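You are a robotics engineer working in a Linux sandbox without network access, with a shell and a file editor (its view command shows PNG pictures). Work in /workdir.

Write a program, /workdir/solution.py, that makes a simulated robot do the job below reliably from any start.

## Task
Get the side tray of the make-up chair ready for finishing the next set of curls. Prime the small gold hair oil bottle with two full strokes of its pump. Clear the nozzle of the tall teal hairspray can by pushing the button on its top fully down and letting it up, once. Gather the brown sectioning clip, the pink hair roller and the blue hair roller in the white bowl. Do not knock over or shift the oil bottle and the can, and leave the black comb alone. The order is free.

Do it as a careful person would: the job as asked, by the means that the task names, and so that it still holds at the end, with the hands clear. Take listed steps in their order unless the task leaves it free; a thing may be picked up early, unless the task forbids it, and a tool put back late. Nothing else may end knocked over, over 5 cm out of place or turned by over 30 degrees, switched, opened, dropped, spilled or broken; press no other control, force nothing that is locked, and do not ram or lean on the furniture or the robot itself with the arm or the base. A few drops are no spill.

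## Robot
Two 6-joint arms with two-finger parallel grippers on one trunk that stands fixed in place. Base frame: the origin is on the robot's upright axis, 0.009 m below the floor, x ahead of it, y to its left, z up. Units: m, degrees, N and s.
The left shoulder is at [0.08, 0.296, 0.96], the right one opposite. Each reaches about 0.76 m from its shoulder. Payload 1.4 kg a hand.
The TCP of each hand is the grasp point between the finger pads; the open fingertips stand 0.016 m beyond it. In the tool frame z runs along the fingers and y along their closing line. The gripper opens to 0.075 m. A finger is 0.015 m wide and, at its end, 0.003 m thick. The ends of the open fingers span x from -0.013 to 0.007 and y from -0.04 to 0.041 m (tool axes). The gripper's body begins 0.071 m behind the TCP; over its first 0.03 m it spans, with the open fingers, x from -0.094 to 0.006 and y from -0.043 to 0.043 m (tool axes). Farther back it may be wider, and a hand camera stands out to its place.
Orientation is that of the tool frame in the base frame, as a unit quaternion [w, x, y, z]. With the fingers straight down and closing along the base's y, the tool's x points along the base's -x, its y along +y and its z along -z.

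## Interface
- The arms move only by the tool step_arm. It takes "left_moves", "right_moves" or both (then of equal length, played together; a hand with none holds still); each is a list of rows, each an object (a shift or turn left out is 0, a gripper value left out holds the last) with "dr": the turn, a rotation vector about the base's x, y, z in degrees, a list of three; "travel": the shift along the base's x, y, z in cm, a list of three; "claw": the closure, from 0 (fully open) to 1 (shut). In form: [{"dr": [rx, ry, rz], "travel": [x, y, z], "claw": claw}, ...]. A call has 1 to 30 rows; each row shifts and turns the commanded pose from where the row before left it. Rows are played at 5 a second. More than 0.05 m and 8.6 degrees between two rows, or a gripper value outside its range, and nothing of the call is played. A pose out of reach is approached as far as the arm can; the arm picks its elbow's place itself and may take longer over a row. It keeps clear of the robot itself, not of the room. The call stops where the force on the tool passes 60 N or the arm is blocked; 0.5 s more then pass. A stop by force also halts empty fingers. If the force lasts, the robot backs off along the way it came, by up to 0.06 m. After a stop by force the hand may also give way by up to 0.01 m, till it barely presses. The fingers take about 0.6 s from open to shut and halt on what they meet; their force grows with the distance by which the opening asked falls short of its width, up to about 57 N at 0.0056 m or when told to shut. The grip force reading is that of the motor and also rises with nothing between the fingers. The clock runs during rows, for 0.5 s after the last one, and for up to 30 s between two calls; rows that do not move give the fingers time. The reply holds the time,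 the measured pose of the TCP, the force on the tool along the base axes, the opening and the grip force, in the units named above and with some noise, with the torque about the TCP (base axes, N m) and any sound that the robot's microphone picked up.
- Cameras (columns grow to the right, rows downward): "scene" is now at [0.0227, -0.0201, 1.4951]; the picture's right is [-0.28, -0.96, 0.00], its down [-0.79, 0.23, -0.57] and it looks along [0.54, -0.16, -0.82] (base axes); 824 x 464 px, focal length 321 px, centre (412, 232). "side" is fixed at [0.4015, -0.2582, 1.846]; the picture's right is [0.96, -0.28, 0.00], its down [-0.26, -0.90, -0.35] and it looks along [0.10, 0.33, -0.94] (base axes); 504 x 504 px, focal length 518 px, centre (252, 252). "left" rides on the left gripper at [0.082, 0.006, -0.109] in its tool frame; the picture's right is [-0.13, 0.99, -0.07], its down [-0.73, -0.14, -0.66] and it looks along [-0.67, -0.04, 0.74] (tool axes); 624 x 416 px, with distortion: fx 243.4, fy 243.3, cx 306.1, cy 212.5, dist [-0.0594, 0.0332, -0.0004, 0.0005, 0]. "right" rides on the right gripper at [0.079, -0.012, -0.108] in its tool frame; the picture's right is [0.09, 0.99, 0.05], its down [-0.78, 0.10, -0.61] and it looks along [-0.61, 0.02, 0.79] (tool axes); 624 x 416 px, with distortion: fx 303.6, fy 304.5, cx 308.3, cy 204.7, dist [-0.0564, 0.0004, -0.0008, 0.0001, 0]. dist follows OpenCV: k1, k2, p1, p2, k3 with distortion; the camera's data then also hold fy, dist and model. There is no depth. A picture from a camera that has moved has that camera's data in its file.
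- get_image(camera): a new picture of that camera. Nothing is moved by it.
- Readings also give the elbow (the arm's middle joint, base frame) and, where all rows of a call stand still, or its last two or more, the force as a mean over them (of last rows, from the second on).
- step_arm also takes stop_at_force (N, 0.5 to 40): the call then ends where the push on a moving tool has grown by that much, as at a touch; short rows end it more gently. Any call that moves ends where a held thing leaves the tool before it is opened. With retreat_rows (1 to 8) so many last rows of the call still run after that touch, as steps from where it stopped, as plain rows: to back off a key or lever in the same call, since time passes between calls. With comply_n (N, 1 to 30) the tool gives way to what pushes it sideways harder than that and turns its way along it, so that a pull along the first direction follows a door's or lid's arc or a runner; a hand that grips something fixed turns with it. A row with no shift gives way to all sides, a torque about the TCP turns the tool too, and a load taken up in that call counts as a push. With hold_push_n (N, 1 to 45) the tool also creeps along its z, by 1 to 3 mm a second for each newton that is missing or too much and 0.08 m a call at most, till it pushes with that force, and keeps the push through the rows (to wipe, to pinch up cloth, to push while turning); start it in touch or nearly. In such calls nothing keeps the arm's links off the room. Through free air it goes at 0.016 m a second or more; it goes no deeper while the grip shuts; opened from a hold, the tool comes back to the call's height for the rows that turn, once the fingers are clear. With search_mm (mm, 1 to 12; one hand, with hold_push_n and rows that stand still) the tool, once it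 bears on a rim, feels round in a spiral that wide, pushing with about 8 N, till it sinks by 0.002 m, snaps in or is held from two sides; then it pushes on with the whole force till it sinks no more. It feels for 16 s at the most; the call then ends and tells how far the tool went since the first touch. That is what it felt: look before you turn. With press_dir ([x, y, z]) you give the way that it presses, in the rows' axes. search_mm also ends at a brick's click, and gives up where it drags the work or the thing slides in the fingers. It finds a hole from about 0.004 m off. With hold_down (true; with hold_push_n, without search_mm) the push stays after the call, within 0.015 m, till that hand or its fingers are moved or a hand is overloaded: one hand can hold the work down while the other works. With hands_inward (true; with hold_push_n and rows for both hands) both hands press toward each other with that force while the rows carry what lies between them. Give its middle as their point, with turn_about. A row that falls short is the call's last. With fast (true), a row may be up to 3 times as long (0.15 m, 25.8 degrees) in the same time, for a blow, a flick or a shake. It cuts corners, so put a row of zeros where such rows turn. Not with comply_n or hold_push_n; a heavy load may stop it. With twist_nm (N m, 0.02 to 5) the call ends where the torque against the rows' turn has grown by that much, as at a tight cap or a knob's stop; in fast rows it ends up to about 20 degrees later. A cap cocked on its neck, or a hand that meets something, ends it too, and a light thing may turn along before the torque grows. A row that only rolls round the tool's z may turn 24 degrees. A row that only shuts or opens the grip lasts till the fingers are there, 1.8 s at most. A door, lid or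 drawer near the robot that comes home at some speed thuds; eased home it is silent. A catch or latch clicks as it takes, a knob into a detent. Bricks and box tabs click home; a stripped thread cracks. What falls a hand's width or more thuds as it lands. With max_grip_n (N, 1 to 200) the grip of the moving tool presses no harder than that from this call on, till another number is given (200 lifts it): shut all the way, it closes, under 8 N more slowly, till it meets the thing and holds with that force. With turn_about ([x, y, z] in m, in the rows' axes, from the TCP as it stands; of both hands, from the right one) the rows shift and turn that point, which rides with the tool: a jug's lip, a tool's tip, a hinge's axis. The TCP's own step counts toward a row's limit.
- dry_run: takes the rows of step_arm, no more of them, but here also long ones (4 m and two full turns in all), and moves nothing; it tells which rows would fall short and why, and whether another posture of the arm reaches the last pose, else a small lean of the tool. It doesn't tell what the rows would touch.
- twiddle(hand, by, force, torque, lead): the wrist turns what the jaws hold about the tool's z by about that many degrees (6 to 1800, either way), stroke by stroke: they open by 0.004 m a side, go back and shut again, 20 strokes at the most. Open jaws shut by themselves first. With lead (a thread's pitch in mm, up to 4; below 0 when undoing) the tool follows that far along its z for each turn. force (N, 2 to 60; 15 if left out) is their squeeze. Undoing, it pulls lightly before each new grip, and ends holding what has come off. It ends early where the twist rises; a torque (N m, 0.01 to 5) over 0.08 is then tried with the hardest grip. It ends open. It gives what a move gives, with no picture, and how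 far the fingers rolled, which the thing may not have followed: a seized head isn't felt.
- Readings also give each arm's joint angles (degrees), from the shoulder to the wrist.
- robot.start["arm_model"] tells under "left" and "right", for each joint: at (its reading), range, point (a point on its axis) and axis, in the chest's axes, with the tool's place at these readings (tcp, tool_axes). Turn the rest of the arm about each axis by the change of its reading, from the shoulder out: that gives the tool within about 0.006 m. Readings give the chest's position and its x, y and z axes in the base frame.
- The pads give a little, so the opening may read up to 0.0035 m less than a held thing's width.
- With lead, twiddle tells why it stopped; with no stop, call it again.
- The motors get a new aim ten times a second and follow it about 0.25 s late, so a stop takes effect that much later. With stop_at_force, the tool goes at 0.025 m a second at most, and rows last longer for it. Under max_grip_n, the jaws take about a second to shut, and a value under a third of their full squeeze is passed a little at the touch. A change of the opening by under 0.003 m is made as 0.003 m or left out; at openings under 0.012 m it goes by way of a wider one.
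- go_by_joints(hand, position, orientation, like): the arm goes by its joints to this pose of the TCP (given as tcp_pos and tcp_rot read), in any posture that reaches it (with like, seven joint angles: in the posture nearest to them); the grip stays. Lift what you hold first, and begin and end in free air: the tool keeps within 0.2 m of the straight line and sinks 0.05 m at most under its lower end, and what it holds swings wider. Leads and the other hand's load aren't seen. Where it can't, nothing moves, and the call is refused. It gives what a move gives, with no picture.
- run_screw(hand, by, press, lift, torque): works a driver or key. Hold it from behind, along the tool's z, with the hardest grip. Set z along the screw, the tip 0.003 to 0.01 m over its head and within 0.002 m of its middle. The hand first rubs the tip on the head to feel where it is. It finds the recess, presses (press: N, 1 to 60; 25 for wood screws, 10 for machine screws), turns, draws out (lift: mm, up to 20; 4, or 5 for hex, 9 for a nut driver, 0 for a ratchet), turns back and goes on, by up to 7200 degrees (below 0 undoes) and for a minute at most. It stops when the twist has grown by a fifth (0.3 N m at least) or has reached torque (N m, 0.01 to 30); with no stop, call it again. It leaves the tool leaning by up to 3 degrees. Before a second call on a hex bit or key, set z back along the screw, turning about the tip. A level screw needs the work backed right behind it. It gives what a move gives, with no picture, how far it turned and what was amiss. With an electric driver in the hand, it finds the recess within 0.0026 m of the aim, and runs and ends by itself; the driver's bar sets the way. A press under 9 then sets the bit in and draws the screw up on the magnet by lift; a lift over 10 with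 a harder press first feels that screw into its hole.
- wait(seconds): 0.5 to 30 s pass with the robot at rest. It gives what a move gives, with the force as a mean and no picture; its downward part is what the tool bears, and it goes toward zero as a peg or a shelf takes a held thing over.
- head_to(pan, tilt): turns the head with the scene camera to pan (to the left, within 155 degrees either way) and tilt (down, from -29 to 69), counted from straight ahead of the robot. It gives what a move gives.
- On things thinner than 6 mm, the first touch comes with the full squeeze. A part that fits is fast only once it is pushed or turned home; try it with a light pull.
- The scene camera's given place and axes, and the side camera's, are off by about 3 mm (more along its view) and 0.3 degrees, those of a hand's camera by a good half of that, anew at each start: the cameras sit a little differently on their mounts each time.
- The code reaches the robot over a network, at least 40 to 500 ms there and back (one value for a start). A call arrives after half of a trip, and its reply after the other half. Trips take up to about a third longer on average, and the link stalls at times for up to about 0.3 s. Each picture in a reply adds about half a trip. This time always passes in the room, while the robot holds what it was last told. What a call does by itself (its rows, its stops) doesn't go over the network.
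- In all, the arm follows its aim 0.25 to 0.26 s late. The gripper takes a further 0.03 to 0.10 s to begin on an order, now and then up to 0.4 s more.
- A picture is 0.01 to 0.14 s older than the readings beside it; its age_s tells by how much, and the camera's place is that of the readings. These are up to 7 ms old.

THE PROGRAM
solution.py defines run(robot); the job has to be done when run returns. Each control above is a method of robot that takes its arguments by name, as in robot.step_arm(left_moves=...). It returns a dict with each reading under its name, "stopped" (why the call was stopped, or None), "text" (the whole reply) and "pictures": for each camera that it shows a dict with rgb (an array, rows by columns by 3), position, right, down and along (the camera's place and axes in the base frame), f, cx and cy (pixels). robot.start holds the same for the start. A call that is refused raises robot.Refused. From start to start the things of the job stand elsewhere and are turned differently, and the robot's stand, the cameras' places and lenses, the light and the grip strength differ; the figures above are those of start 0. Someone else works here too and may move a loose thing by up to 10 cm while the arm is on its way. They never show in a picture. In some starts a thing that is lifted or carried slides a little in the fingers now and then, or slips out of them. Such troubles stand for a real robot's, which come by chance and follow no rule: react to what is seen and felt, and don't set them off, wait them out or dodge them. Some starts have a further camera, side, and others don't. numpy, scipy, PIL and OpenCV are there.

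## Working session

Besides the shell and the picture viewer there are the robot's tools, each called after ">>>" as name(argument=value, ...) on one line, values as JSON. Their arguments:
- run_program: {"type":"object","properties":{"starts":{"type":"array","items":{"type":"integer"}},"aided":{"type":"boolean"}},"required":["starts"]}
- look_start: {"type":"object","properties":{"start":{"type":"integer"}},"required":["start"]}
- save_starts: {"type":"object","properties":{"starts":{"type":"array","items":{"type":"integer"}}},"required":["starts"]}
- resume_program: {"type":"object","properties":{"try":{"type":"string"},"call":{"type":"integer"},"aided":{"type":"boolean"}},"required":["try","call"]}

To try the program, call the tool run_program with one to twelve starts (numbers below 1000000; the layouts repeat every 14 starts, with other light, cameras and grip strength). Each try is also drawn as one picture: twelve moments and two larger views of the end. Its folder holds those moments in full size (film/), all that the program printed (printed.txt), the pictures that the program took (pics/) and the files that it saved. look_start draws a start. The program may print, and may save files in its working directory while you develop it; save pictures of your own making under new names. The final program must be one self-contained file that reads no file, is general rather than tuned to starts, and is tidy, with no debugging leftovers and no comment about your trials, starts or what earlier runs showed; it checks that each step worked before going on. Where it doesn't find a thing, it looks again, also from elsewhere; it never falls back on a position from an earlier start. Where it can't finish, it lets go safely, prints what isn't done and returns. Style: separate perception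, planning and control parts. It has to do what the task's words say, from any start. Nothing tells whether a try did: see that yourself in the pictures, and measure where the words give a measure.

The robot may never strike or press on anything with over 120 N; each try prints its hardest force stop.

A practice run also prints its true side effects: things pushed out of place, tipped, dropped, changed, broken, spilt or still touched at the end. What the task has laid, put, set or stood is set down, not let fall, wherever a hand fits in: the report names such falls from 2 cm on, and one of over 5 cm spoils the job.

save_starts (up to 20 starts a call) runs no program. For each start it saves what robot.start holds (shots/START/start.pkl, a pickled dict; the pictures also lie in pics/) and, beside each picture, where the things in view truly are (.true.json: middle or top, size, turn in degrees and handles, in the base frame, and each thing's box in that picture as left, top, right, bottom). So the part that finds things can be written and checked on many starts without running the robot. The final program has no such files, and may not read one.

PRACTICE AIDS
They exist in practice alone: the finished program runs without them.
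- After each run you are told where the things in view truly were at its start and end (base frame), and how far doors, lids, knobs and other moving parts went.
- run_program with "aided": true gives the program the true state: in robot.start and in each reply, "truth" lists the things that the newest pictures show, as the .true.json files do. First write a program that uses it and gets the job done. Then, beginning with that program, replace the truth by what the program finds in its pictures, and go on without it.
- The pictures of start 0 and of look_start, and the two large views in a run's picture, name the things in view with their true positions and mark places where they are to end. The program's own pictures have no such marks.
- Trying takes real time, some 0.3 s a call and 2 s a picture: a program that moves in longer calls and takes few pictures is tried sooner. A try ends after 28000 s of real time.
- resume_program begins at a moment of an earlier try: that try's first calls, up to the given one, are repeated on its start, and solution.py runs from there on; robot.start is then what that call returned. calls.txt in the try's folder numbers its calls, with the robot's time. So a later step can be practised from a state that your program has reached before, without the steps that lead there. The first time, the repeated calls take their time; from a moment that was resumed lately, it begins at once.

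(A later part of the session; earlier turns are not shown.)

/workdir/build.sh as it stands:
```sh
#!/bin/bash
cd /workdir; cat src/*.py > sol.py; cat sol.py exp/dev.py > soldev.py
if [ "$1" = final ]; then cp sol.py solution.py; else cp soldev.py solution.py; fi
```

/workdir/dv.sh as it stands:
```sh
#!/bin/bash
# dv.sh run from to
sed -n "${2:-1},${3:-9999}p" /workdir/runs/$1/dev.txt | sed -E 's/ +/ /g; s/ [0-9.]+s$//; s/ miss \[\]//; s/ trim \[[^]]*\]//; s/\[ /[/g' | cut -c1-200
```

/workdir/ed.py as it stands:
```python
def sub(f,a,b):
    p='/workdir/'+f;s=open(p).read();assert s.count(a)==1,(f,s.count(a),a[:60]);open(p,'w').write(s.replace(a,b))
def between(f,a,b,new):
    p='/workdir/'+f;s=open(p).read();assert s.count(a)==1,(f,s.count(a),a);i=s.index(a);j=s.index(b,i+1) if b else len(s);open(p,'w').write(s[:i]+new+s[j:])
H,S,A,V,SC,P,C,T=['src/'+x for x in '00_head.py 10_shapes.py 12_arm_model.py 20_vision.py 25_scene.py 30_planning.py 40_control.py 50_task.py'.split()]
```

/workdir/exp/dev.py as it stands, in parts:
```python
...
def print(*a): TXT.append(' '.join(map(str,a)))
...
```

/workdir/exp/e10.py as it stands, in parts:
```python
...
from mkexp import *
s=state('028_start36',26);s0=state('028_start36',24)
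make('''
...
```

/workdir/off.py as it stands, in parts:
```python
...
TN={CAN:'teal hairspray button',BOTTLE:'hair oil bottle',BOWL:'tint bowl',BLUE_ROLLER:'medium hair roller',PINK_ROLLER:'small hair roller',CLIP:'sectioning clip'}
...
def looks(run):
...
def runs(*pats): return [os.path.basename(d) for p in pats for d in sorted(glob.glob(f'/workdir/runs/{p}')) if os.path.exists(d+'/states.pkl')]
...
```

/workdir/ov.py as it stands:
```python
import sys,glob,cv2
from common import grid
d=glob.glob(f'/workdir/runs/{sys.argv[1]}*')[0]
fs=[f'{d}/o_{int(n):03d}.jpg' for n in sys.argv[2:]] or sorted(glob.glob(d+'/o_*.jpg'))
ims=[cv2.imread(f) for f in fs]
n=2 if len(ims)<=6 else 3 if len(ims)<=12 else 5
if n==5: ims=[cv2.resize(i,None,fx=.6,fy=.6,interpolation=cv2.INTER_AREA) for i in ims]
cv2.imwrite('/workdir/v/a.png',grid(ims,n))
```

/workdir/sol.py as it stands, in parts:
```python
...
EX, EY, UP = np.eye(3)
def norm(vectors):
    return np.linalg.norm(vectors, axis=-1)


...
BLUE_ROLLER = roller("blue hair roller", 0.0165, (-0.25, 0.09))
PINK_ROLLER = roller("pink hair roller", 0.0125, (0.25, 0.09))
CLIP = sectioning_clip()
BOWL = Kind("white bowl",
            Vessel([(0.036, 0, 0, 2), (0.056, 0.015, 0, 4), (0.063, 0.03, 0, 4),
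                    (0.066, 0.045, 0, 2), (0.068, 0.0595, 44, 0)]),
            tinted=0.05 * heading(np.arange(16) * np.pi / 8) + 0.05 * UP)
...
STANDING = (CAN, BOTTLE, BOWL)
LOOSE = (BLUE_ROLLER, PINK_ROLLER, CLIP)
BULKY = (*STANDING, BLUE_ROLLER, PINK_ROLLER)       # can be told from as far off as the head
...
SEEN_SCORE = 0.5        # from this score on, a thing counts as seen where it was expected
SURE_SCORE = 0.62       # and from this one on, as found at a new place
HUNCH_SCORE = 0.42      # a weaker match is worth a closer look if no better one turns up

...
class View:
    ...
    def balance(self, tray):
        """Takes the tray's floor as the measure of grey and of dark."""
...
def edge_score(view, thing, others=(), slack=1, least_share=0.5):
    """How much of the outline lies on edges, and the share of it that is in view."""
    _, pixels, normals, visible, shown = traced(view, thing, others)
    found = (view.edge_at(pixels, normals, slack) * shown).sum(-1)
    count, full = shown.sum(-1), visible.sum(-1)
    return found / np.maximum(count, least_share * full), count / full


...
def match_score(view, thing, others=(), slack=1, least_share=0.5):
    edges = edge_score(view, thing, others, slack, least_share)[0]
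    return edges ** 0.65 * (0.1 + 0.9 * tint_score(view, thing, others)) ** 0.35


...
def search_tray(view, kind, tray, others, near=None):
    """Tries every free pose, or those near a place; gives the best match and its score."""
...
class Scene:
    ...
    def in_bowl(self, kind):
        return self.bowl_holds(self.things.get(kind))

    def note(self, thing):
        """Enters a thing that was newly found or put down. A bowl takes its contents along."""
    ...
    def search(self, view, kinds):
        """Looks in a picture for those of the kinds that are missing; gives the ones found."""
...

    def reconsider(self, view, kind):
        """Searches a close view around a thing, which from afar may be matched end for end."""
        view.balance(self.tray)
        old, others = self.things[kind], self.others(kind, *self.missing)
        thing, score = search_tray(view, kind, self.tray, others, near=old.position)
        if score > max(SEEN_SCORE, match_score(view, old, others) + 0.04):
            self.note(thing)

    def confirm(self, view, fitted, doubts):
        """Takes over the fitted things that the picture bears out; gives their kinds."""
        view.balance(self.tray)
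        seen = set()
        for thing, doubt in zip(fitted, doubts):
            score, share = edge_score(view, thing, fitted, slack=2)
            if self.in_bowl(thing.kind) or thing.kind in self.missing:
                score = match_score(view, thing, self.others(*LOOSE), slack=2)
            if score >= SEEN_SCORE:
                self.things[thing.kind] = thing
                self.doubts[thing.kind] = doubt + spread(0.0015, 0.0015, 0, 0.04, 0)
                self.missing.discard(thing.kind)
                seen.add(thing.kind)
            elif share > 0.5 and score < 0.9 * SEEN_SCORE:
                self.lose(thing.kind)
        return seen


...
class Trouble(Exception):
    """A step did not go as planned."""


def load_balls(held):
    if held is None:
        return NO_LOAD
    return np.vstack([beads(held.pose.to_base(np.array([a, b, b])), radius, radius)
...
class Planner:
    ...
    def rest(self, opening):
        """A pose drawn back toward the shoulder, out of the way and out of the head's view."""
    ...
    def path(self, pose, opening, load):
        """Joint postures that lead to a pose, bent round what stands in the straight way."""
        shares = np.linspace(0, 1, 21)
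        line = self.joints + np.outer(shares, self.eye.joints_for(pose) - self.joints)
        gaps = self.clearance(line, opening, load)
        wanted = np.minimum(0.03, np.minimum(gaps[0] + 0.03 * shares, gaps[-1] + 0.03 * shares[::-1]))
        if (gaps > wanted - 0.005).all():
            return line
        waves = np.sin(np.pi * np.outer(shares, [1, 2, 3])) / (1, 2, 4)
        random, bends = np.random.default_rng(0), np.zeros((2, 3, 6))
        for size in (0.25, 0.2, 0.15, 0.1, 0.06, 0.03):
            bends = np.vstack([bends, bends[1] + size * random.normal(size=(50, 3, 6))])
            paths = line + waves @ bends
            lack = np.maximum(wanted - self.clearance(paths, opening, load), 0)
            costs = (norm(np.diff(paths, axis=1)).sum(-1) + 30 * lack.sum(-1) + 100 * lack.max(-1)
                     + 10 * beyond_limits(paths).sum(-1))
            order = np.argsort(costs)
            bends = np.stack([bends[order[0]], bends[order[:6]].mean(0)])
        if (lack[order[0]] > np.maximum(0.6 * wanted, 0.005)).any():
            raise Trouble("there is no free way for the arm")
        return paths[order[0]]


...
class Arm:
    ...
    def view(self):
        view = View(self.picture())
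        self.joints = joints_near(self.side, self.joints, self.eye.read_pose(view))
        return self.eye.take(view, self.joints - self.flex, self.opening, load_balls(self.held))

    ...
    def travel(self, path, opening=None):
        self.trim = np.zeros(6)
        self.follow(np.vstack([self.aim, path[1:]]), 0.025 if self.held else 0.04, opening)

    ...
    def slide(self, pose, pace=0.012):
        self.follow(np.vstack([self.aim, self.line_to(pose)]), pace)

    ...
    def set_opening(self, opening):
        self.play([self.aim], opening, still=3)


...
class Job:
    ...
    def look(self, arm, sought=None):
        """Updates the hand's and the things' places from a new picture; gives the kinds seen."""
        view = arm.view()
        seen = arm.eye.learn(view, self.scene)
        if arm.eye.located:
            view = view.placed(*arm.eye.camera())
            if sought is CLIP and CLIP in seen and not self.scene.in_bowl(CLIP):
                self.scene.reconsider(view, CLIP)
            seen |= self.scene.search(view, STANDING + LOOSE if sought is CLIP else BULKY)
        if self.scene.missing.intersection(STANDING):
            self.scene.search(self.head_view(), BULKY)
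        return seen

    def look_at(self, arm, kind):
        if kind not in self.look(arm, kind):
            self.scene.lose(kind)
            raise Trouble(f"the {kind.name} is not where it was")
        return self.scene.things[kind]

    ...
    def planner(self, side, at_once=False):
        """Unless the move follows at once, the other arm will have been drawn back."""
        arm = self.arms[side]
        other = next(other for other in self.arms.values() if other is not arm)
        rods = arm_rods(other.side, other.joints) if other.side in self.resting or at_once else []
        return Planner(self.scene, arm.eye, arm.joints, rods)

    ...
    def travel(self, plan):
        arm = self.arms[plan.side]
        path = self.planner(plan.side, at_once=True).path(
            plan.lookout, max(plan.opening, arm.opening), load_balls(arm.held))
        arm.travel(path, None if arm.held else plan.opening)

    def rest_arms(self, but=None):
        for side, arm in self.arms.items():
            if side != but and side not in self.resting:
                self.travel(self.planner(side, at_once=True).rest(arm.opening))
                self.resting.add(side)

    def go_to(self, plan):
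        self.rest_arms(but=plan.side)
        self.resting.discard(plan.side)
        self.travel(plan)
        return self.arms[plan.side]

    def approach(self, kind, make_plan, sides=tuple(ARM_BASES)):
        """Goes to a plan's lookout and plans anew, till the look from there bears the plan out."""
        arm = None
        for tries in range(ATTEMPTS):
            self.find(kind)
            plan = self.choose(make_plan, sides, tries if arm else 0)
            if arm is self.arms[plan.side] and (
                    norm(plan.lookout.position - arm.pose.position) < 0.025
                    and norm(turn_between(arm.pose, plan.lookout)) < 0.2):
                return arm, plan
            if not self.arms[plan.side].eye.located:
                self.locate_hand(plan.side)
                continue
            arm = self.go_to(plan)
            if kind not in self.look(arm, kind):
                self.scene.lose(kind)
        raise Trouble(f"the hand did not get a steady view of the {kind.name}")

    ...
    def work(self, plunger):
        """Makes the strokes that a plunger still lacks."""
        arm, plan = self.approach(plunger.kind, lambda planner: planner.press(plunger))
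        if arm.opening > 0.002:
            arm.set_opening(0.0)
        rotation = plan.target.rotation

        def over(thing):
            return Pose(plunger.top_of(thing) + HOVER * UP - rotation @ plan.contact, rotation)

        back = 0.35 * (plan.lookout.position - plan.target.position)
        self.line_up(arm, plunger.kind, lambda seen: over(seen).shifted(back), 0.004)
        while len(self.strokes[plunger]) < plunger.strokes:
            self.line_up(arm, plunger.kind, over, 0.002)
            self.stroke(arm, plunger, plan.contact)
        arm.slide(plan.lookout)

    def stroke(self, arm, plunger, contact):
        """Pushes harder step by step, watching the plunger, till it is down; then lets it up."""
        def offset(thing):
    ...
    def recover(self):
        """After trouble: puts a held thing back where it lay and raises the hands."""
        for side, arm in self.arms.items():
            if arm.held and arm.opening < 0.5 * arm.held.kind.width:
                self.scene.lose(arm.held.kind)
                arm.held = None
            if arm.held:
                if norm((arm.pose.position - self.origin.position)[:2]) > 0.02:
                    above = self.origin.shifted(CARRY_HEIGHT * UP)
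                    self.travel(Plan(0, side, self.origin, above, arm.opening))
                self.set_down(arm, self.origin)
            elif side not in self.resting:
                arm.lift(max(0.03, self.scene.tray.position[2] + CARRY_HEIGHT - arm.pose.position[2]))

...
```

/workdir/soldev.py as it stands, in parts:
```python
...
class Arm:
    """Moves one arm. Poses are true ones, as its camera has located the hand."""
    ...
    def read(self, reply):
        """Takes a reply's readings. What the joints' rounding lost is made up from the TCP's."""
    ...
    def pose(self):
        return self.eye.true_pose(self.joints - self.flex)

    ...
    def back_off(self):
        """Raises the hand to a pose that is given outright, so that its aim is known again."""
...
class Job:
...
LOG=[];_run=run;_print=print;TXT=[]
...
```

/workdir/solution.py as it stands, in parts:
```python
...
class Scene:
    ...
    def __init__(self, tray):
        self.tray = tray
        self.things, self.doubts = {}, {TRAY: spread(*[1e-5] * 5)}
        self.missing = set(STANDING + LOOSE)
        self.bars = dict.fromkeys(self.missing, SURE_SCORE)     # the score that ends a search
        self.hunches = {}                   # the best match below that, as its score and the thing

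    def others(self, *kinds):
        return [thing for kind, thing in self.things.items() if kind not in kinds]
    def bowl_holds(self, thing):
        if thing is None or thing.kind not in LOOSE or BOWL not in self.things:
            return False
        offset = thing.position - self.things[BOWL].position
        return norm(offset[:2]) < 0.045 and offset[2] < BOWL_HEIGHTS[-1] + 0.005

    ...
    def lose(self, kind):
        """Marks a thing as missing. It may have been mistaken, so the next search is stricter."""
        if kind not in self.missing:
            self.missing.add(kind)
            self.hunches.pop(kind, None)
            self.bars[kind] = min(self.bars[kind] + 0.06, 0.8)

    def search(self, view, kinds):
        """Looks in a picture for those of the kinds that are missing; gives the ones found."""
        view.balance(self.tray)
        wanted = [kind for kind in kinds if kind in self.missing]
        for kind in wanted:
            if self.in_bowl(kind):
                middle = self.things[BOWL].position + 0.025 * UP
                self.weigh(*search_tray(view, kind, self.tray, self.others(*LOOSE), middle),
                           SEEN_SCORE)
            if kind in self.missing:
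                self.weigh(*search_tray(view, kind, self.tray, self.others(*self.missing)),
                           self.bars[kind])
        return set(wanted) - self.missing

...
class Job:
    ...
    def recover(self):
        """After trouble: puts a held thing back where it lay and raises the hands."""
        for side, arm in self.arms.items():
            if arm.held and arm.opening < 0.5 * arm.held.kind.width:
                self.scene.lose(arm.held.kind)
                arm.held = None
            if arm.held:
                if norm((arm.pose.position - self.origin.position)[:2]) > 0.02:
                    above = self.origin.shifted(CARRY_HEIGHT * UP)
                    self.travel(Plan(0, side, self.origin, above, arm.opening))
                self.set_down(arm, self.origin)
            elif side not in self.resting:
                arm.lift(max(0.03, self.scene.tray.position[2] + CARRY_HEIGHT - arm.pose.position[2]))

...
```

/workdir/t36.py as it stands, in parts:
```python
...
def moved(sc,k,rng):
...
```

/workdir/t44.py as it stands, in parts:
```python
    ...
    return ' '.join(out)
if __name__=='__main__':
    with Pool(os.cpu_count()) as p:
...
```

```bash
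cd /workdir && python - <<'E'
from ed import *
between(SC,'    def reconsider(','    def confirm(','''    def reconsider(self, view, kind):
        """Searches anew for a thing that fits poorly, as it may only be in line with its old place.

        The clip is always searched for close by, since from afar it may be matched end for end.
        """
        old, others = self.things[kind], self.others(kind, *self.missing)
        fit, share = edge_score(view, old, others, slack=2)
        if self.in_bowl(kind) or (kind is not CLIP and (fit > GOOD_SCORE or share < 0.5)):
            return
        view.balance(self.tray)
        near, bar = (old.position, SEEN_SCORE) if kind is CLIP else (None, SURE_SCORE)
        thing, score = search_tray(view, kind, self.tray, others, near)
        if score > max(bar, match_score(view, old, others) + 0.04) and (
                kind is CLIP or norm(thing.position - old.position) > 0.005):
            self.note(thing)

''')
sub(V,'''HUNCH_SCORE = 0.42 ''','''GOOD_SCORE = 0.7        # above this one, no better place is looked for
HUNCH_SCORE = 0.42 ''')
sub(T,'''            if sought is CLIP and CLIP in seen and not self.scene.in_bowl(CLIP):
                self.scene.reconsider(view, CLIP)
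            seen |= self.scene.search(view, STANDING + LOOSE if sought is CLIP else BULKY)
''','''            kinds = STANDING + LOOSE if sought is CLIP else BULKY
            for kind in kinds:
                if kind in seen:
                    self.scene.reconsider(view, kind)
            seen |= self.scene.search(view, kinds)
''')
between(T,'    def rest_arms(','    def approach(','''    def rest_arms(self, but=None):
        for side, arm in self.arms.items():
            if side != but and side not in self.resting:
                self.travel(self.planner(side, at_once=True).rest(arm.opening))
                self.resting.add(side)

    def go_to(self, plan):
        """Draws the other arm back and goes to a plan's lookout, from rest if need be."""
        self.rest_arms(but=plan.side)
        try:
            self.travel(plan)
        except NoWay:
            self.rest_arms()
            self.travel(plan)
        return self.arms[plan.side]

''')
sub(T,'''        arm.travel(path, None if''','''        self.resting.discard(plan.side)
        arm.travel(path, None if''')
sub(P,'''    """A step did not go as planned."""
''','''    """A step did not go as planned."""


class NoWay(Trouble):
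    """No path was found, and nothing has moved."""
''')
sub(P,'raise Trouble("there is no free way','raise NoWay("there is no free way')
sub(T,'''        """Makes the strokes that a plunger still lacks."""
''','''        """Makes the strokes that a plunger still lacks, and sees that it is left standing."""
        if len(self.strokes[plunger]) == plunger.strokes:
            return
''')
sub(T,'''        arm.slide(plan.lookout)

''','''        arm.slide(plan.lookout)
        self.look_at(arm, plunger.kind)

''')
sub(T,'''            if arm.held and arm.opening < 0.5 * arm.held.kind.width:
''','''            if arm.held:
                arm.set_opening(0.0)
            if arm.held and arm.opening < 0.5 * arm.held.kind.width:
''')
E
./build.sh; cat > t46.py <<'E'
from off import *
from multiprocessing import Pool
def one(r):
    out=[];n=0
    for i,v,e,s,T,b in looks(r):
        ts=[*s.things.values(),s.tray]
        for k,t in list(s.things.items()):
            if k in s.missing or k is CLIP or TN[k] not in T: continue
            sc,sh=edge_score(v,t,ts,2)
            if sc<.5: continue
            n+= sc<=.7 and sh>=.5 and not s.in_bowl(k)
            s.reconsider(v,k)
            c=np.array(T[TN[k]]['centre'])
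            if s.things[k] is not t: out.append(f'{i} {SH[k]} {sc:.2f} {norm((t.position-c)[:2])*1000:.0f}->{norm((s.things[k].position-c)[:2])*1000:.0f}')
    return f'{r} n{n} '+'; '.join(out)
if __name__=='__main__':
    with Pool(2) as p:
        for r in p.imap(one,runs('028_start33','028_start36','031*','034_start42','037*')): print(r)
E
time OMP_NUM_THREADS=1 python t46.py
```

```text
028_start33 n3 154 bowl 0.60 12->5; 154 blue 0.53 6->11; 154 pink 0.57 13->8; 156 bowl 0.61 17->6; 156 blue 0.80 2->15; 156 pink 0.55 11->11
028_start36 n24 275 can 0.61 12->11; 281 can 0.58 13->10; 287 can 0.57 12->11; 297 can 0.57 10->3
031_start31 n0 
031_start35 n0 
031_start36 n2 
031_start38 n2 
031_start39 n0 
031_start40 n6 78 bowl 0.61 5->6
031_start41 n0 
031_start42 n28 62 can 0.59 27->14; 68 can 0.56 26->10; 70 can 0.62 24->13; 73 can 0.55 24->12; 76 can 0.60 22->10; 88 can 0.66 21->12; 91 can 0.60 24->11; 93 can 0.63 23->9; 96 can 0.62 22->11; 99 can 0.60 23->10; 102 can 0.61 21->6; 104 can 0.58 24->12; 107 can 0.58 23->8; 109 can 0.64 21->9; 112 can 0.61 20->9; 118 can 0.56 21->12; 120 can 0.61 21->16; 123 can 0.60 19->8; 125 can 0.59 18->7; 131 can 0.56 20->8; 139 can 0.68 17->8
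031_start43 n0 
031_start44 n0 
034_start42 n5 41 bot 0.51 31->5; 49 bot 0.53 28->5; 57 bot 0.51 28->6; 65 bot 0.52 29->5; 73 bot 0.54 27->5
037_start33 n0 
037_start37 n0 
037_start40 n0 
037_start44 n0 
real	0m39.253s
user	1m10.805s
sys	0m6.009s
```

```bash
cd /workdir && cat > exp/drop.py <<'E'
body='''
_send=Arm.send;DROP={};RND=[]
def send(arm,aims,opening=None):
    if not RND: RND.append(np.random.default_rng(int(REC.start['right_tcp_pos'][0]*1e4+REC.start['left_tcp_pos'][2]*1e4)))
    r=RND[0]
    if arm.held and opening is None and arm.opening>.005:
        k=arm.held.kind
        DROP.setdefault(k,int(r.choice([0,1,1,1])))
        DROP[k]-=1
        if DROP[k]==-1:
            n=max(1,int(len(aims)*r.uniform(.4,.8)))
            _send(arm,aims[:n])
            arm.read(arm.robot.step_arm(**{arm.side+'_moves':[{'claw':float(1-(arm.opening+.008)/.075)},{},{}]}))
            print('TEST drop',k.name,n,len(aims),arm.pose.position.round(3),'call',len(LOG)-1)
            arm.back_off();raise Trouble('left the tool')
    _send(arm,aims,opening)
Arm.send=send
Job.work=lambda s,p:s.strokes[p].extend([True]*p.strokes)
'''
open('/workdir/solution.py','w').write(open('/workdir/soldev.py').read()+body)
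E
python exp/drop.py
```

```text
(no output)
```

>>> run_program(starts=[45,46,54,56], aided=true)

```text
start 45: the program ran to its end; ended at 945 s after 374 calls; force stops 0; side effects: none; picture: runs/038_start45/film.png
truly, at the start (base frame, m): oil pump middle [0.562, -0.165, 0.889], slid to -0.0 (shut 0.0, open 0.007); teal hairspray button middle [0.621, -0.138, 0.996], slid to -0.0 (shut 0.0, open 0.003); sectioning clip middle [0.638, 0.147, 0.766], turned 69.0 degrees; tint bowl middle [0.578, -0.007, 0.789], turned 51.0 degrees; small hair roller middle [0.539, 0.1, 0.773], turned 51.0 degrees; medium hair roller middle [0.542, 0.18, 0.776], turned 51.0 degrees; hair oil bottle middle [0.56, -0.164, 0.818], turned 81.0 degrees; firm hold hairspray can middle [0.621, -0.138, 0.872], turned 23.0 degrees; brown clip jaw middle [0.649, 0.144, 0.766], turned to -0.0 degrees (shut 0.0, open 32.0); tail comb middle [0.695, 0.031, 0.761], turned 91.0 degrees
truly, at the end (base frame, m): oil pump middle [0.562, -0.165, 0.889], slid to -0.0 (shut 0.0, open 0.007); teal hairspray button middle [0.621, -0.138, 0.996], slid to -0.0 (shut 0.0, open 0.003); sectioning clip middle [0.578, 0.006, 0.787], turned 21.0 degrees; tint bowl middle [0.575, -0.003, 0.789], turned 54.0 degrees; small hair roller middle [0.57, 0.018, 0.777], turned 17.0 degrees; medium hair roller middle [0.584, -0.024, 0.781], turned 21.0 degrees
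truly, parts that move: oil pump slides from 0 (shut) to 7 (open) mm: -0 at the start, -0 to -0 on the way, -0 at the end; teal hairspray button slides from 0 (shut) to 3 (open) mm: -0 at the start, -0 to -0 on the way, -0 at the end; brown clip jaw turns from 0 (shut) to 32 (open) degrees: -0 at the start, -0 to -0 on the way, -0 at the end
TEST drop blue hair roller 5 13 [0.538 0.185 0.805] call 12
gather: left the tool
TEST drop pink hair roller 6 15 [0.56  0.08  0.925] call 48
gather: left the tool
TEST drop brown sectioning clip 13 20 [0.58  0.014 0.921] call 87
gather: left the tool
gather: the hand did not get a steady view of the brown sectioning clip
gather: the hand did not get a steady view of the brown sectioning clip
gather: the hand did not get a steady view of the brown sectioning clip
gather: the hand did not get a steady view of the brown sectioning clip
gather: the hand did not get a steady view of the brown sectioning clip
gather: the hand did not get a steady view of the brown sectioning clip
gather: the hand did not get a steady view of the brown sectioning clip
gather: the hand did not get a steady view of the brown sectioning clip
gather: the hand did not get a steady view of the brown sectioning clip
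gather: the hand did not get a steady view of the brown sectioning clip
gather: the hand did not get a steady view of the brown sectioning clip
Not done: the brown sectioning clip is not seen in the bowl

start 46: the program ran to its end; ended at 246 s after 85 calls; force stops 0; side effects: none; picture: runs/038_start46/film.png
truly, at the start (base frame, m): oil pump middle [0.538, -0.392, 0.901], slid to -0.0 (shut 0.0, open 0.007); teal hairspray button middle [0.569, -0.336, 1.007], slid to -0.0 (shut 0.0, open 0.003); sectioning clip middle [0.407, -0.113, 0.777], turned 139.0 degrees; tint bowl middle [0.458, -0.256, 0.801], turned 87.0 degrees; small hair roller middle [0.363, -0.192, 0.784], turned 87.0 degrees; medium hair roller middle [0.319, -0.125, 0.788], turned 87.0 degrees; hair oil bottle middle [0.536, -0.393, 0.83], turned 117.0 degrees; brown clip jaw middle [0.413, -0.103, 0.777], turned to -0.0 degrees (shut 0.0, open 32.0)
truly, at the end (base frame, m): oil pump middle [0.538, -0.392, 0.901], slid to -0.0 (shut 0.0, open 0.007); teal hairspray button middle [0.569, -0.336, 1.007], slid to -0.0 (shut 0.0, open 0.003); sectioning clip middle [0.454, -0.248, 0.8], turned 44.0 degrees; tint bowl middle [0.457, -0.256, 0.801], turned 87.0 degrees; small hair roller middle [0.443, -0.238, 0.788], turned 38.0 degrees; medium hair roller middle [0.472, -0.272, 0.792], turned -136.0 degrees; brown clip jaw middle [0.462, -0.255, 0.797], turned to -0.0 degrees (shut 0.0, open 32.0); hair oil bottle middle [0.536, -0.393, 0.83], turned 117.0 degrees; firm hold hairspray can middle [0.569, -0.336, 0.884], turned 59.0 degrees
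truly, parts that move: oil pump slides from 0 (shut) to 7 (open) mm: -0 at the start, -0 to -0 on the way, -0 at the end; teal hairspray button slides from 0 (shut) to 3 (open) mm: -0 at the start, -0 to -0 on the way, -0 at the end; brown clip jaw turns from 0 (shut) to 32 (open) degrees: -0 at the start, -0 to -0 on the way, -0 at the end
TEST drop blue hair roller 10 16 [ 0.44  -0.223  0.907] call 15
gather: left the tool
TEST drop pink hair roller 9 15 [ 0.455 -0.228  0.9  ] call 30
gather: left the tool
gather: the brown sectioning clip is not where it was
TEST drop brown sectioning clip 6 13 [ 0.357 -0.112  0.826] call 56
gather: left the tool
The tray is ready.

start 54: the program ran to its end; ended at 271 s after 115 calls; force stops 0; side effects: none; picture: runs/038_start54/film.png
truly, at the start (base frame, m): oil pump middle [0.601, 0.079, 0.905], slid to -0.0 (shut 0.0, open 0.007); teal hairspray button middle [0.623, 0.139, 1.012], slid to -0.0 (shut 0.0, open 0.003); sectioning clip middle [0.439, 0.356, 0.782], turned -65.0 degrees; tint bowl middle [0.5, 0.201, 0.806], turned 96.0 degrees; small hair roller middle [0.397, 0.249, 0.789], turned 96.0 degrees; medium hair roller middle [0.342, 0.309, 0.793], turned 96.0 degrees; brown clip jaw middle [0.429, 0.35, 0.782], turned to -0.0 degrees (shut 0.0, open 32.0); tail comb middle [0.556, 0.311, 0.777], turned 136.0 degrees; firm hold hairspray can middle [0.623, 0.139, 0.889], turned 68.0 degrees; hair oil bottle middle [0.599, 0.078, 0.834], turned 126.0 degrees
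truly, at the end (base frame, m): oil pump middle [0.601, 0.079, 0.905], slid to -0.0 (shut 0.0, open 0.007); teal hairspray button middle [0.623, 0.139, 1.012], slid to -0.0 (shut 0.0, open 0.003); sectioning clip middle [0.502, 0.204, 0.802], turned -127.0 degrees; tint bowl middle [0.493, 0.206, 0.806], turned 96.0 degrees; small hair roller middle [0.514, 0.196, 0.793], turned 62.0 degrees; medium hair roller middle [0.476, 0.221, 0.798], turned 47.0 degrees; brown clip jaw middle [0.492, 0.21, 0.802], turned to -0.0 degrees (shut 0.0, open 32.0)
truly, parts that move: oil pump slides from 0 (shut) to 7 (open) mm: -0 at the start, -0 to -0 on the way, -0 at the end; teal hairspray button slides from 0 (shut) to 3 (open) mm: -0 at the start, -0 to -0 on the way, -0 at the end; brown clip jaw turns from 0 (shut) to 32 (open) degrees: -0 at the start, -0 to -0 on the way, -0 at the end
TEST drop blue hair roller 8 15 [0.454 0.246 0.91 ] call 15
gather: left the tool
TEST drop pink hair roller 9 13 [0.374 0.253 0.868] call 50
gather: left the tool
TEST drop brown sectioning clip 9 14 [0.422 0.354 0.858] call 85
gather: left the tool
The tray is ready.

start 56: the program ran to its end; ended at 227 s after 88 calls; force stops 0; side effects: none; picture: runs/038_start56/film.png
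truly, at the start (base frame, m): oil pump middle [0.682, -0.103, 0.908], slid to -0.0 (shut 0.0, open 0.007); teal hairspray button middle [0.703, -0.042, 1.014], slid to -0.0 (shut 0.0, open 0.003); sectioning clip middle [0.514, 0.134, 0.784], turned 90.0 degrees; tint bowl middle [0.579, 0.017, 0.808], turned 97.0 degrees; small hair roller middle [0.475, 0.063, 0.791], turned 97.0 degrees; medium hair roller middle [0.419, 0.121, 0.795], turned 97.0 degrees; brown clip jaw middle [0.525, 0.135, 0.784], turned to -0.0 degrees (shut 0.0, open 32.0); tail comb middle [0.632, 0.129, 0.779], turned 137.0 degrees; hair oil bottle middle [0.68, -0.105, 0.836], turned 127.0 degrees; firm hold hairspray can middle [0.703, -0.042, 0.891], turned 69.0 degrees
truly, at the end (base frame, m): oil pump middle [0.682, -0.103, 0.908], slid to -0.0 (shut 0.0, open 0.007); teal hairspray button middle [0.703, -0.042, 1.014], slid to -0.0 (shut 0.0, open 0.003); sectioning clip middle [0.585, 0.029, 0.804], turned -2.0 degrees; tint bowl middle [0.579, 0.017, 0.808], turned 97.0 degrees; small hair roller middle [0.598, 0.011, 0.795], turned -102.0 degrees; medium hair roller middle [0.556, 0.005, 0.813], turned -85.0 degrees
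truly, parts that move: oil pump slides from 0 (shut) to 7 (open) mm: -0 at the start, -0 to -0 on the way, -0 at the end; teal hairspray button slides from 0 (shut) to 3 (open) mm: -0 at the start, -0 to -0 on the way, -0 at the end; brown clip jaw turns from 0 (shut) to 32 (open) degrees: -0 at the start, -0 to -0 on the way, -0 at the end
TEST drop blue hair roller 14 20 [0.576 0.007 0.931] call 16
gather: left the tool
TEST drop pink hair roller 14 20 [0.584 0.013 0.918] call 33
gather: left the tool
TEST drop brown sectioning clip 9 13 [0.508 0.139 0.853] call 53
gather: left the tool
The tray is ready.
```

```bash
cd /workdir && n=$(grep -n "TEST drop brown" runs/038_start45/dev.txt | cut -d: -f1); ./dv.sh 038_start45 $n $((n+26)) | sed -E 's/err \[[^]]*\] \[[^]]*\]//' | cut -c1-170; python ov.py 038_start45 $(ls runs/038_start45/o_*.jpg | sed -E 's/.*o_0*([0-9]+).jpg/\1/' | awk '$1>88' | head -6)
```

```text
TEST drop brown sectioning clip 13 20 [0.58 0.014 0.921] call 87
 #88 back_off
gather: left the tool
 #89 opening 0.000 -> 0.0 0.1 [0.578, 0.006, 0.787]
plan left cost 0.60 at [0.508 0.133 0.932] tilt 21 q [-15. 36. 70. 52. 10. -23.]
 #92 look l t=196  can 0.83/0.5 bot 0.83/0.8 bowl 0.87/0.9 blue 0.89/0.8 pink 0.72/0.9 tray 0.86/0.4 miss ['clip']
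 search clip 0.55 at [0.711 0.148 0.771] 93 true ([0.578, 0.006, 0.787], 21.0)
plan left cost 0.47 at [0.514 0.063 0.932] tilt 21 q [-23. 45. 55. 58. 7. -30.]
 #94 look l t=201  can 0.82/1.0 bot 0.89/1.0 bowl 0.96/1.0 blue 0.89/0.9 pink 0.73/1.0 tray 0.79/0.4 miss ['clip']
 search clip 0.48 at [0.719 0.074 0.771] 277 true ([0.578, 0.006, 0.787], 21.0)
plan left cost 0.39 at [0.506 0.148 0.938] tilt 15 q [-19. 42. 57. 66. -4. -22.]
 #96 look l t=207  can 0.46/0.3 bot 0.26/0.2 bowl 0.90/0.9 blue 0.82/0.9 pink 0.72/1.0 tray 0.74/0.4 miss ['clip']
 search clip 0.55 at [0.712 0.172 0.771] 278 true ([0.578, 0.006, 0.787], 21.0)
plan left cost 0.74 at [0.522 -0.025 0.915] tilt 33 q [-28. 49. 57. 43. 17. -40.]
 #98 look l t=213  can 0.85/0.6 bot 0.87/1.0 bowl 0.99/0.9 blue 0.94/1.0 pink 0.74/0.9 tray 0.61/0.3 miss ['clip']
 search clip 0.43 at [0.559 0.027 0.798] 9 true ([0.578, 0.006, 0.787], 21.0)
plan left cost 26.68 at [0.708 0.158 0.788] tilt 49 q [-11. 68. 55. 9. 18. 44.]
 #100 look l t=222  can 0.26/0.2 bot 0.82/0.8 bowl 0.88/0.6 blue 0.61/0.5 clip 0.28/0.4 tray 0.77/0.4
plan left cost 0.58 at [0.508 0.128 0.938] tilt 15 q [-20. 45. 52. 68. -4. -24.]
 #102 look l t=226  can 0.49/0.3 bot 0.25/0.2 bowl 0.90/0.9 blue 0.86/0.9 pink 0.73/1.0 clip 0.63/1.0 tray 0.76/0.4
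 search clip 0.51 at [0.711 0.178 0.771] 92 true ([0.578, 0.006, 0.787], 21.0)
plan left cost 27.99 at [0.707 0.166 0.788] tilt 49 q [-10. 68. 56. 8. 19. 45.]
 #104 look l t=232  can 0.25/0.1 bot 0.82/0.8 bowl 0.89/0.6 blue 0.60/0.4 clip 0.37/0.6 tray 0.81/0.4
plan left cost 0.58 at [0.508 0.128 0.938] tilt 15 q [-21. 45. 52. 68. -4. -24.]
 #106 look l t=237  can 0.48/0.3 bot 0.25/0.2 bowl 0.89/0.9 blue 0.85/0.9 pink 0.72/1.0 clip 0.63/1.0 tray 0.74/0.4
 search clip 0.53 at [0.711 0.197 0.771] 276 true ([0.578, 0.006, 0.787], 21.0)
plan left cost 29.43 at [0.707 0.166 0.788] tilt 49 q [-9. 68. 56. 9. 19. 46.]
```

View /workdir/v/a.png

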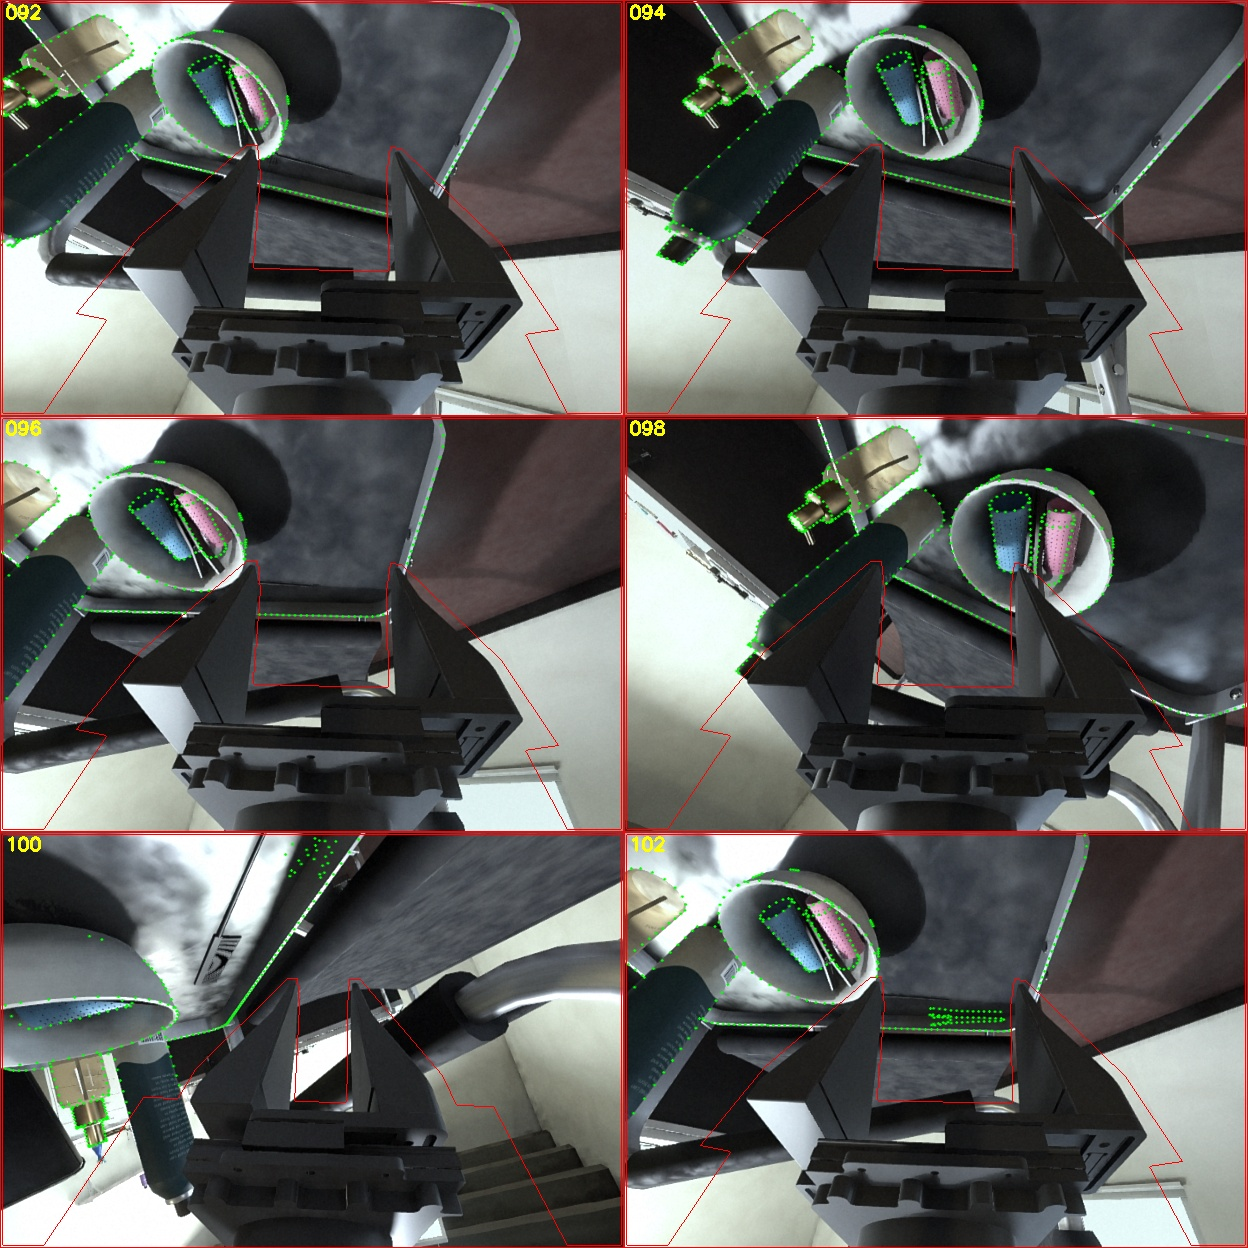

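```bash
cd /workdir && cat > t47.py <<'E'
from off import *
from multiprocessing import Pool
def one(r):
    a=[];b=[]
    for i,v,e,s,T,_ in looks(r):
        if not(s.in_bowl(BLUE_ROLLER) and s.in_bowl(PINK_ROLLER)) or 'sectioning clip' not in T: continue
        bw=s.things[BOWL]
        if edge_score(v,bw,[],2)[1]<.7: continue
        c=np.array(T['sectioning clip']['centre']);d=c-bw.position
        inside=norm(d[:2])<.05 and d[2]<.06
        if not inside and d[2]>.02: continue
        l=a if inside else b
        if len(l)>=4: continue
        sc=search_tray(v,CLIP,s.tray,s.others(*LOOSE),bw.position+.025*UP)[1]
        sc2=search_tray(v,CLIP,s.tray,s.others(CLIP,*s.missing))[1]
        l.append(f'{sc:.2f}/{sc2:.2f}')
    return f'{r} in {" ".join(a)} | out {" ".join(b)}'
if __name__=='__main__':
    with Pool(2) as p:
        for r in p.imap(one,runs('038*','031*','028*')): print(r)
E
time OMP_NUM_THREADS=1 python t47.py
```

```text
038_start45 in 0.68/0.55 0.69/0.48 0.72/0.55 0.64/0.43 | out 0.50/0.63 0.51/0.87
038_start46 in 0.82/0.80 0.83/0.77 | out 0.63/0.90 0.20/0.62 0.54/0.82 0.59/0.83
038_start54 in 0.84/0.74 0.79/0.75 | out 0.45/0.74 0.57/0.78 0.55/0.86
038_start56 in 0.67/0.56 0.67/0.60 0.50/0.50 0.43/0.37 | out 0.53/0.89 0.48/0.88
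031_start31 in 0.81/0.43 | out 0.44/0.51 0.53/0.71
031_start35 in 0.72/0.74 0.78/0.77 | out 0.34/0.25 0.55/0.88
031_start36 in 0.73/0.72 0.80/0.53 | out 0.45/0.27 0.57/0.85 0.51/0.48
031_start38 in 0.72/0.73 0.74/0.69 | out 0.50/0.67 0.46/0.77
031_start39 in 0.71/0.69 0.69/0.69 | out 0.50/0.80
031_start40 in 0.71/0.72 0.71/0.73 | out 0.47/0.69 0.49/0.83
031_start41 in 0.68/0.61 0.74/0.66 | out 0.38/0.25 0.55/0.81
031_start42 in 0.61/0.52 | out 0.46/0.64 0.51/0.77
031_start43 in 0.81/0.65 | out 0.53/0.42 0.47/0.83 0.31/0.37
031_start44 in 0.81/0.65 | out 0.37/0.32 0.53/0.85 0.35/0.39
028_start28 in 0.47/0.45 0.63/0.47 0.64/0.47 | out 0.45/0.45 0.43/0.76 0.47/0.80
028_start29 in 0.61/0.57 0.68/0.69 | out 0.46/0.40 0.47/0.75 0.29/0.54
028_start31 in 0.68/0.49 0.67/0.51 0.68/0.58 0.60/0.46 | out 0.47/0.60 0.51/0.69
028_start32 in 0.70/0.61 0.77/0.75 | out 0.52/0.25 0.63/0.90
028_start33 in 0.74/0.61 0.78/0.69 | out 0.53/0.77 0.47/0.87 0.21/0.80
028_start34 in 0.69/0.51 0.77/0.19 | out 0.47/0.27 0.51/0.88
028_start35 in 0.82/0.64 0.76/0.78 | out 0.47/0.53 0.57/0.88
028_start36 in  | out 
028_start37 in 0.76/0.55 0.83/0.50 | out 0.44/0.81 0.43/0.71
028_start38 in  | out 
real	3m13.495s
user	6m7.144s
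sys	0m9.362s
```

```bash
cd /workdir && python - <<'E'
from ed import *
between(SC,'    def search(self','    def reconsider(','''    def note_fall(self, kind, place):
        """Marks a thing as missing that has slipped from a hand at this place."""
        self.lose(kind)
        if norm((place - self.things[BOWL].position)[:2]) < 0.1:
            self.fell_at_bowl.add(kind)

    def search(self, view, kinds):
        """Looks in a picture for those of the kinds that are missing; gives the ones found."""
        view.balance(self.tray)
        wanted = [kind for kind in kinds if kind in self.missing]
        for kind in wanted:
            matches = [search_tray(view, kind, self.tray, self.others(*self.missing))]
            if self.in_bowl(kind) or kind in self.fell_at_bowl:     # it may lie on the contents
                middle = self.things[BOWL].position + 0.025 * UP
                matches.append(search_tray(view, kind, self.tray, self.others(*LOOSE), middle))
            for thing, score in sorted(matches, key=lambda match: match[1]):
                self.weigh(thing, score)
        return set(wanted) - self.missing

    def weigh(self, thing, score):
        """Accepts a match or keeps it as a hunch. A hunch never takes a thing out of the bowl."""
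        if thing and score >= self.bars[thing.kind]:
            self.note(thing)
        elif thing and score > self.hunches.get(thing.kind, [HUNCH_SCORE])[0]:
            if self.bowl_holds(thing) or not self.in_bowl(thing.kind):
                self.hunches[thing.kind] = score, thing

''')
sub(SC,'''        self.hunches = {}                   # the best match below that, as its score and the thing
''','''        self.hunches = {}                   # the best match below that, as its score and the thing
        self.fell_at_bowl = set()
''')
sub(T,'''                self.scene.lose(arm.held.kind)
''','''                self.scene.note_fall(arm.held.kind, arm.pose.position)
''')
E
./build.sh; python exp/drop.py; sed -i 's/r.choice(\[0,1,1,1\])/r.choice([1,1])/; s/r.uniform(.4,.8)/r.uniform(.2,.55)/' solution.py
```

```text
(no output)
```

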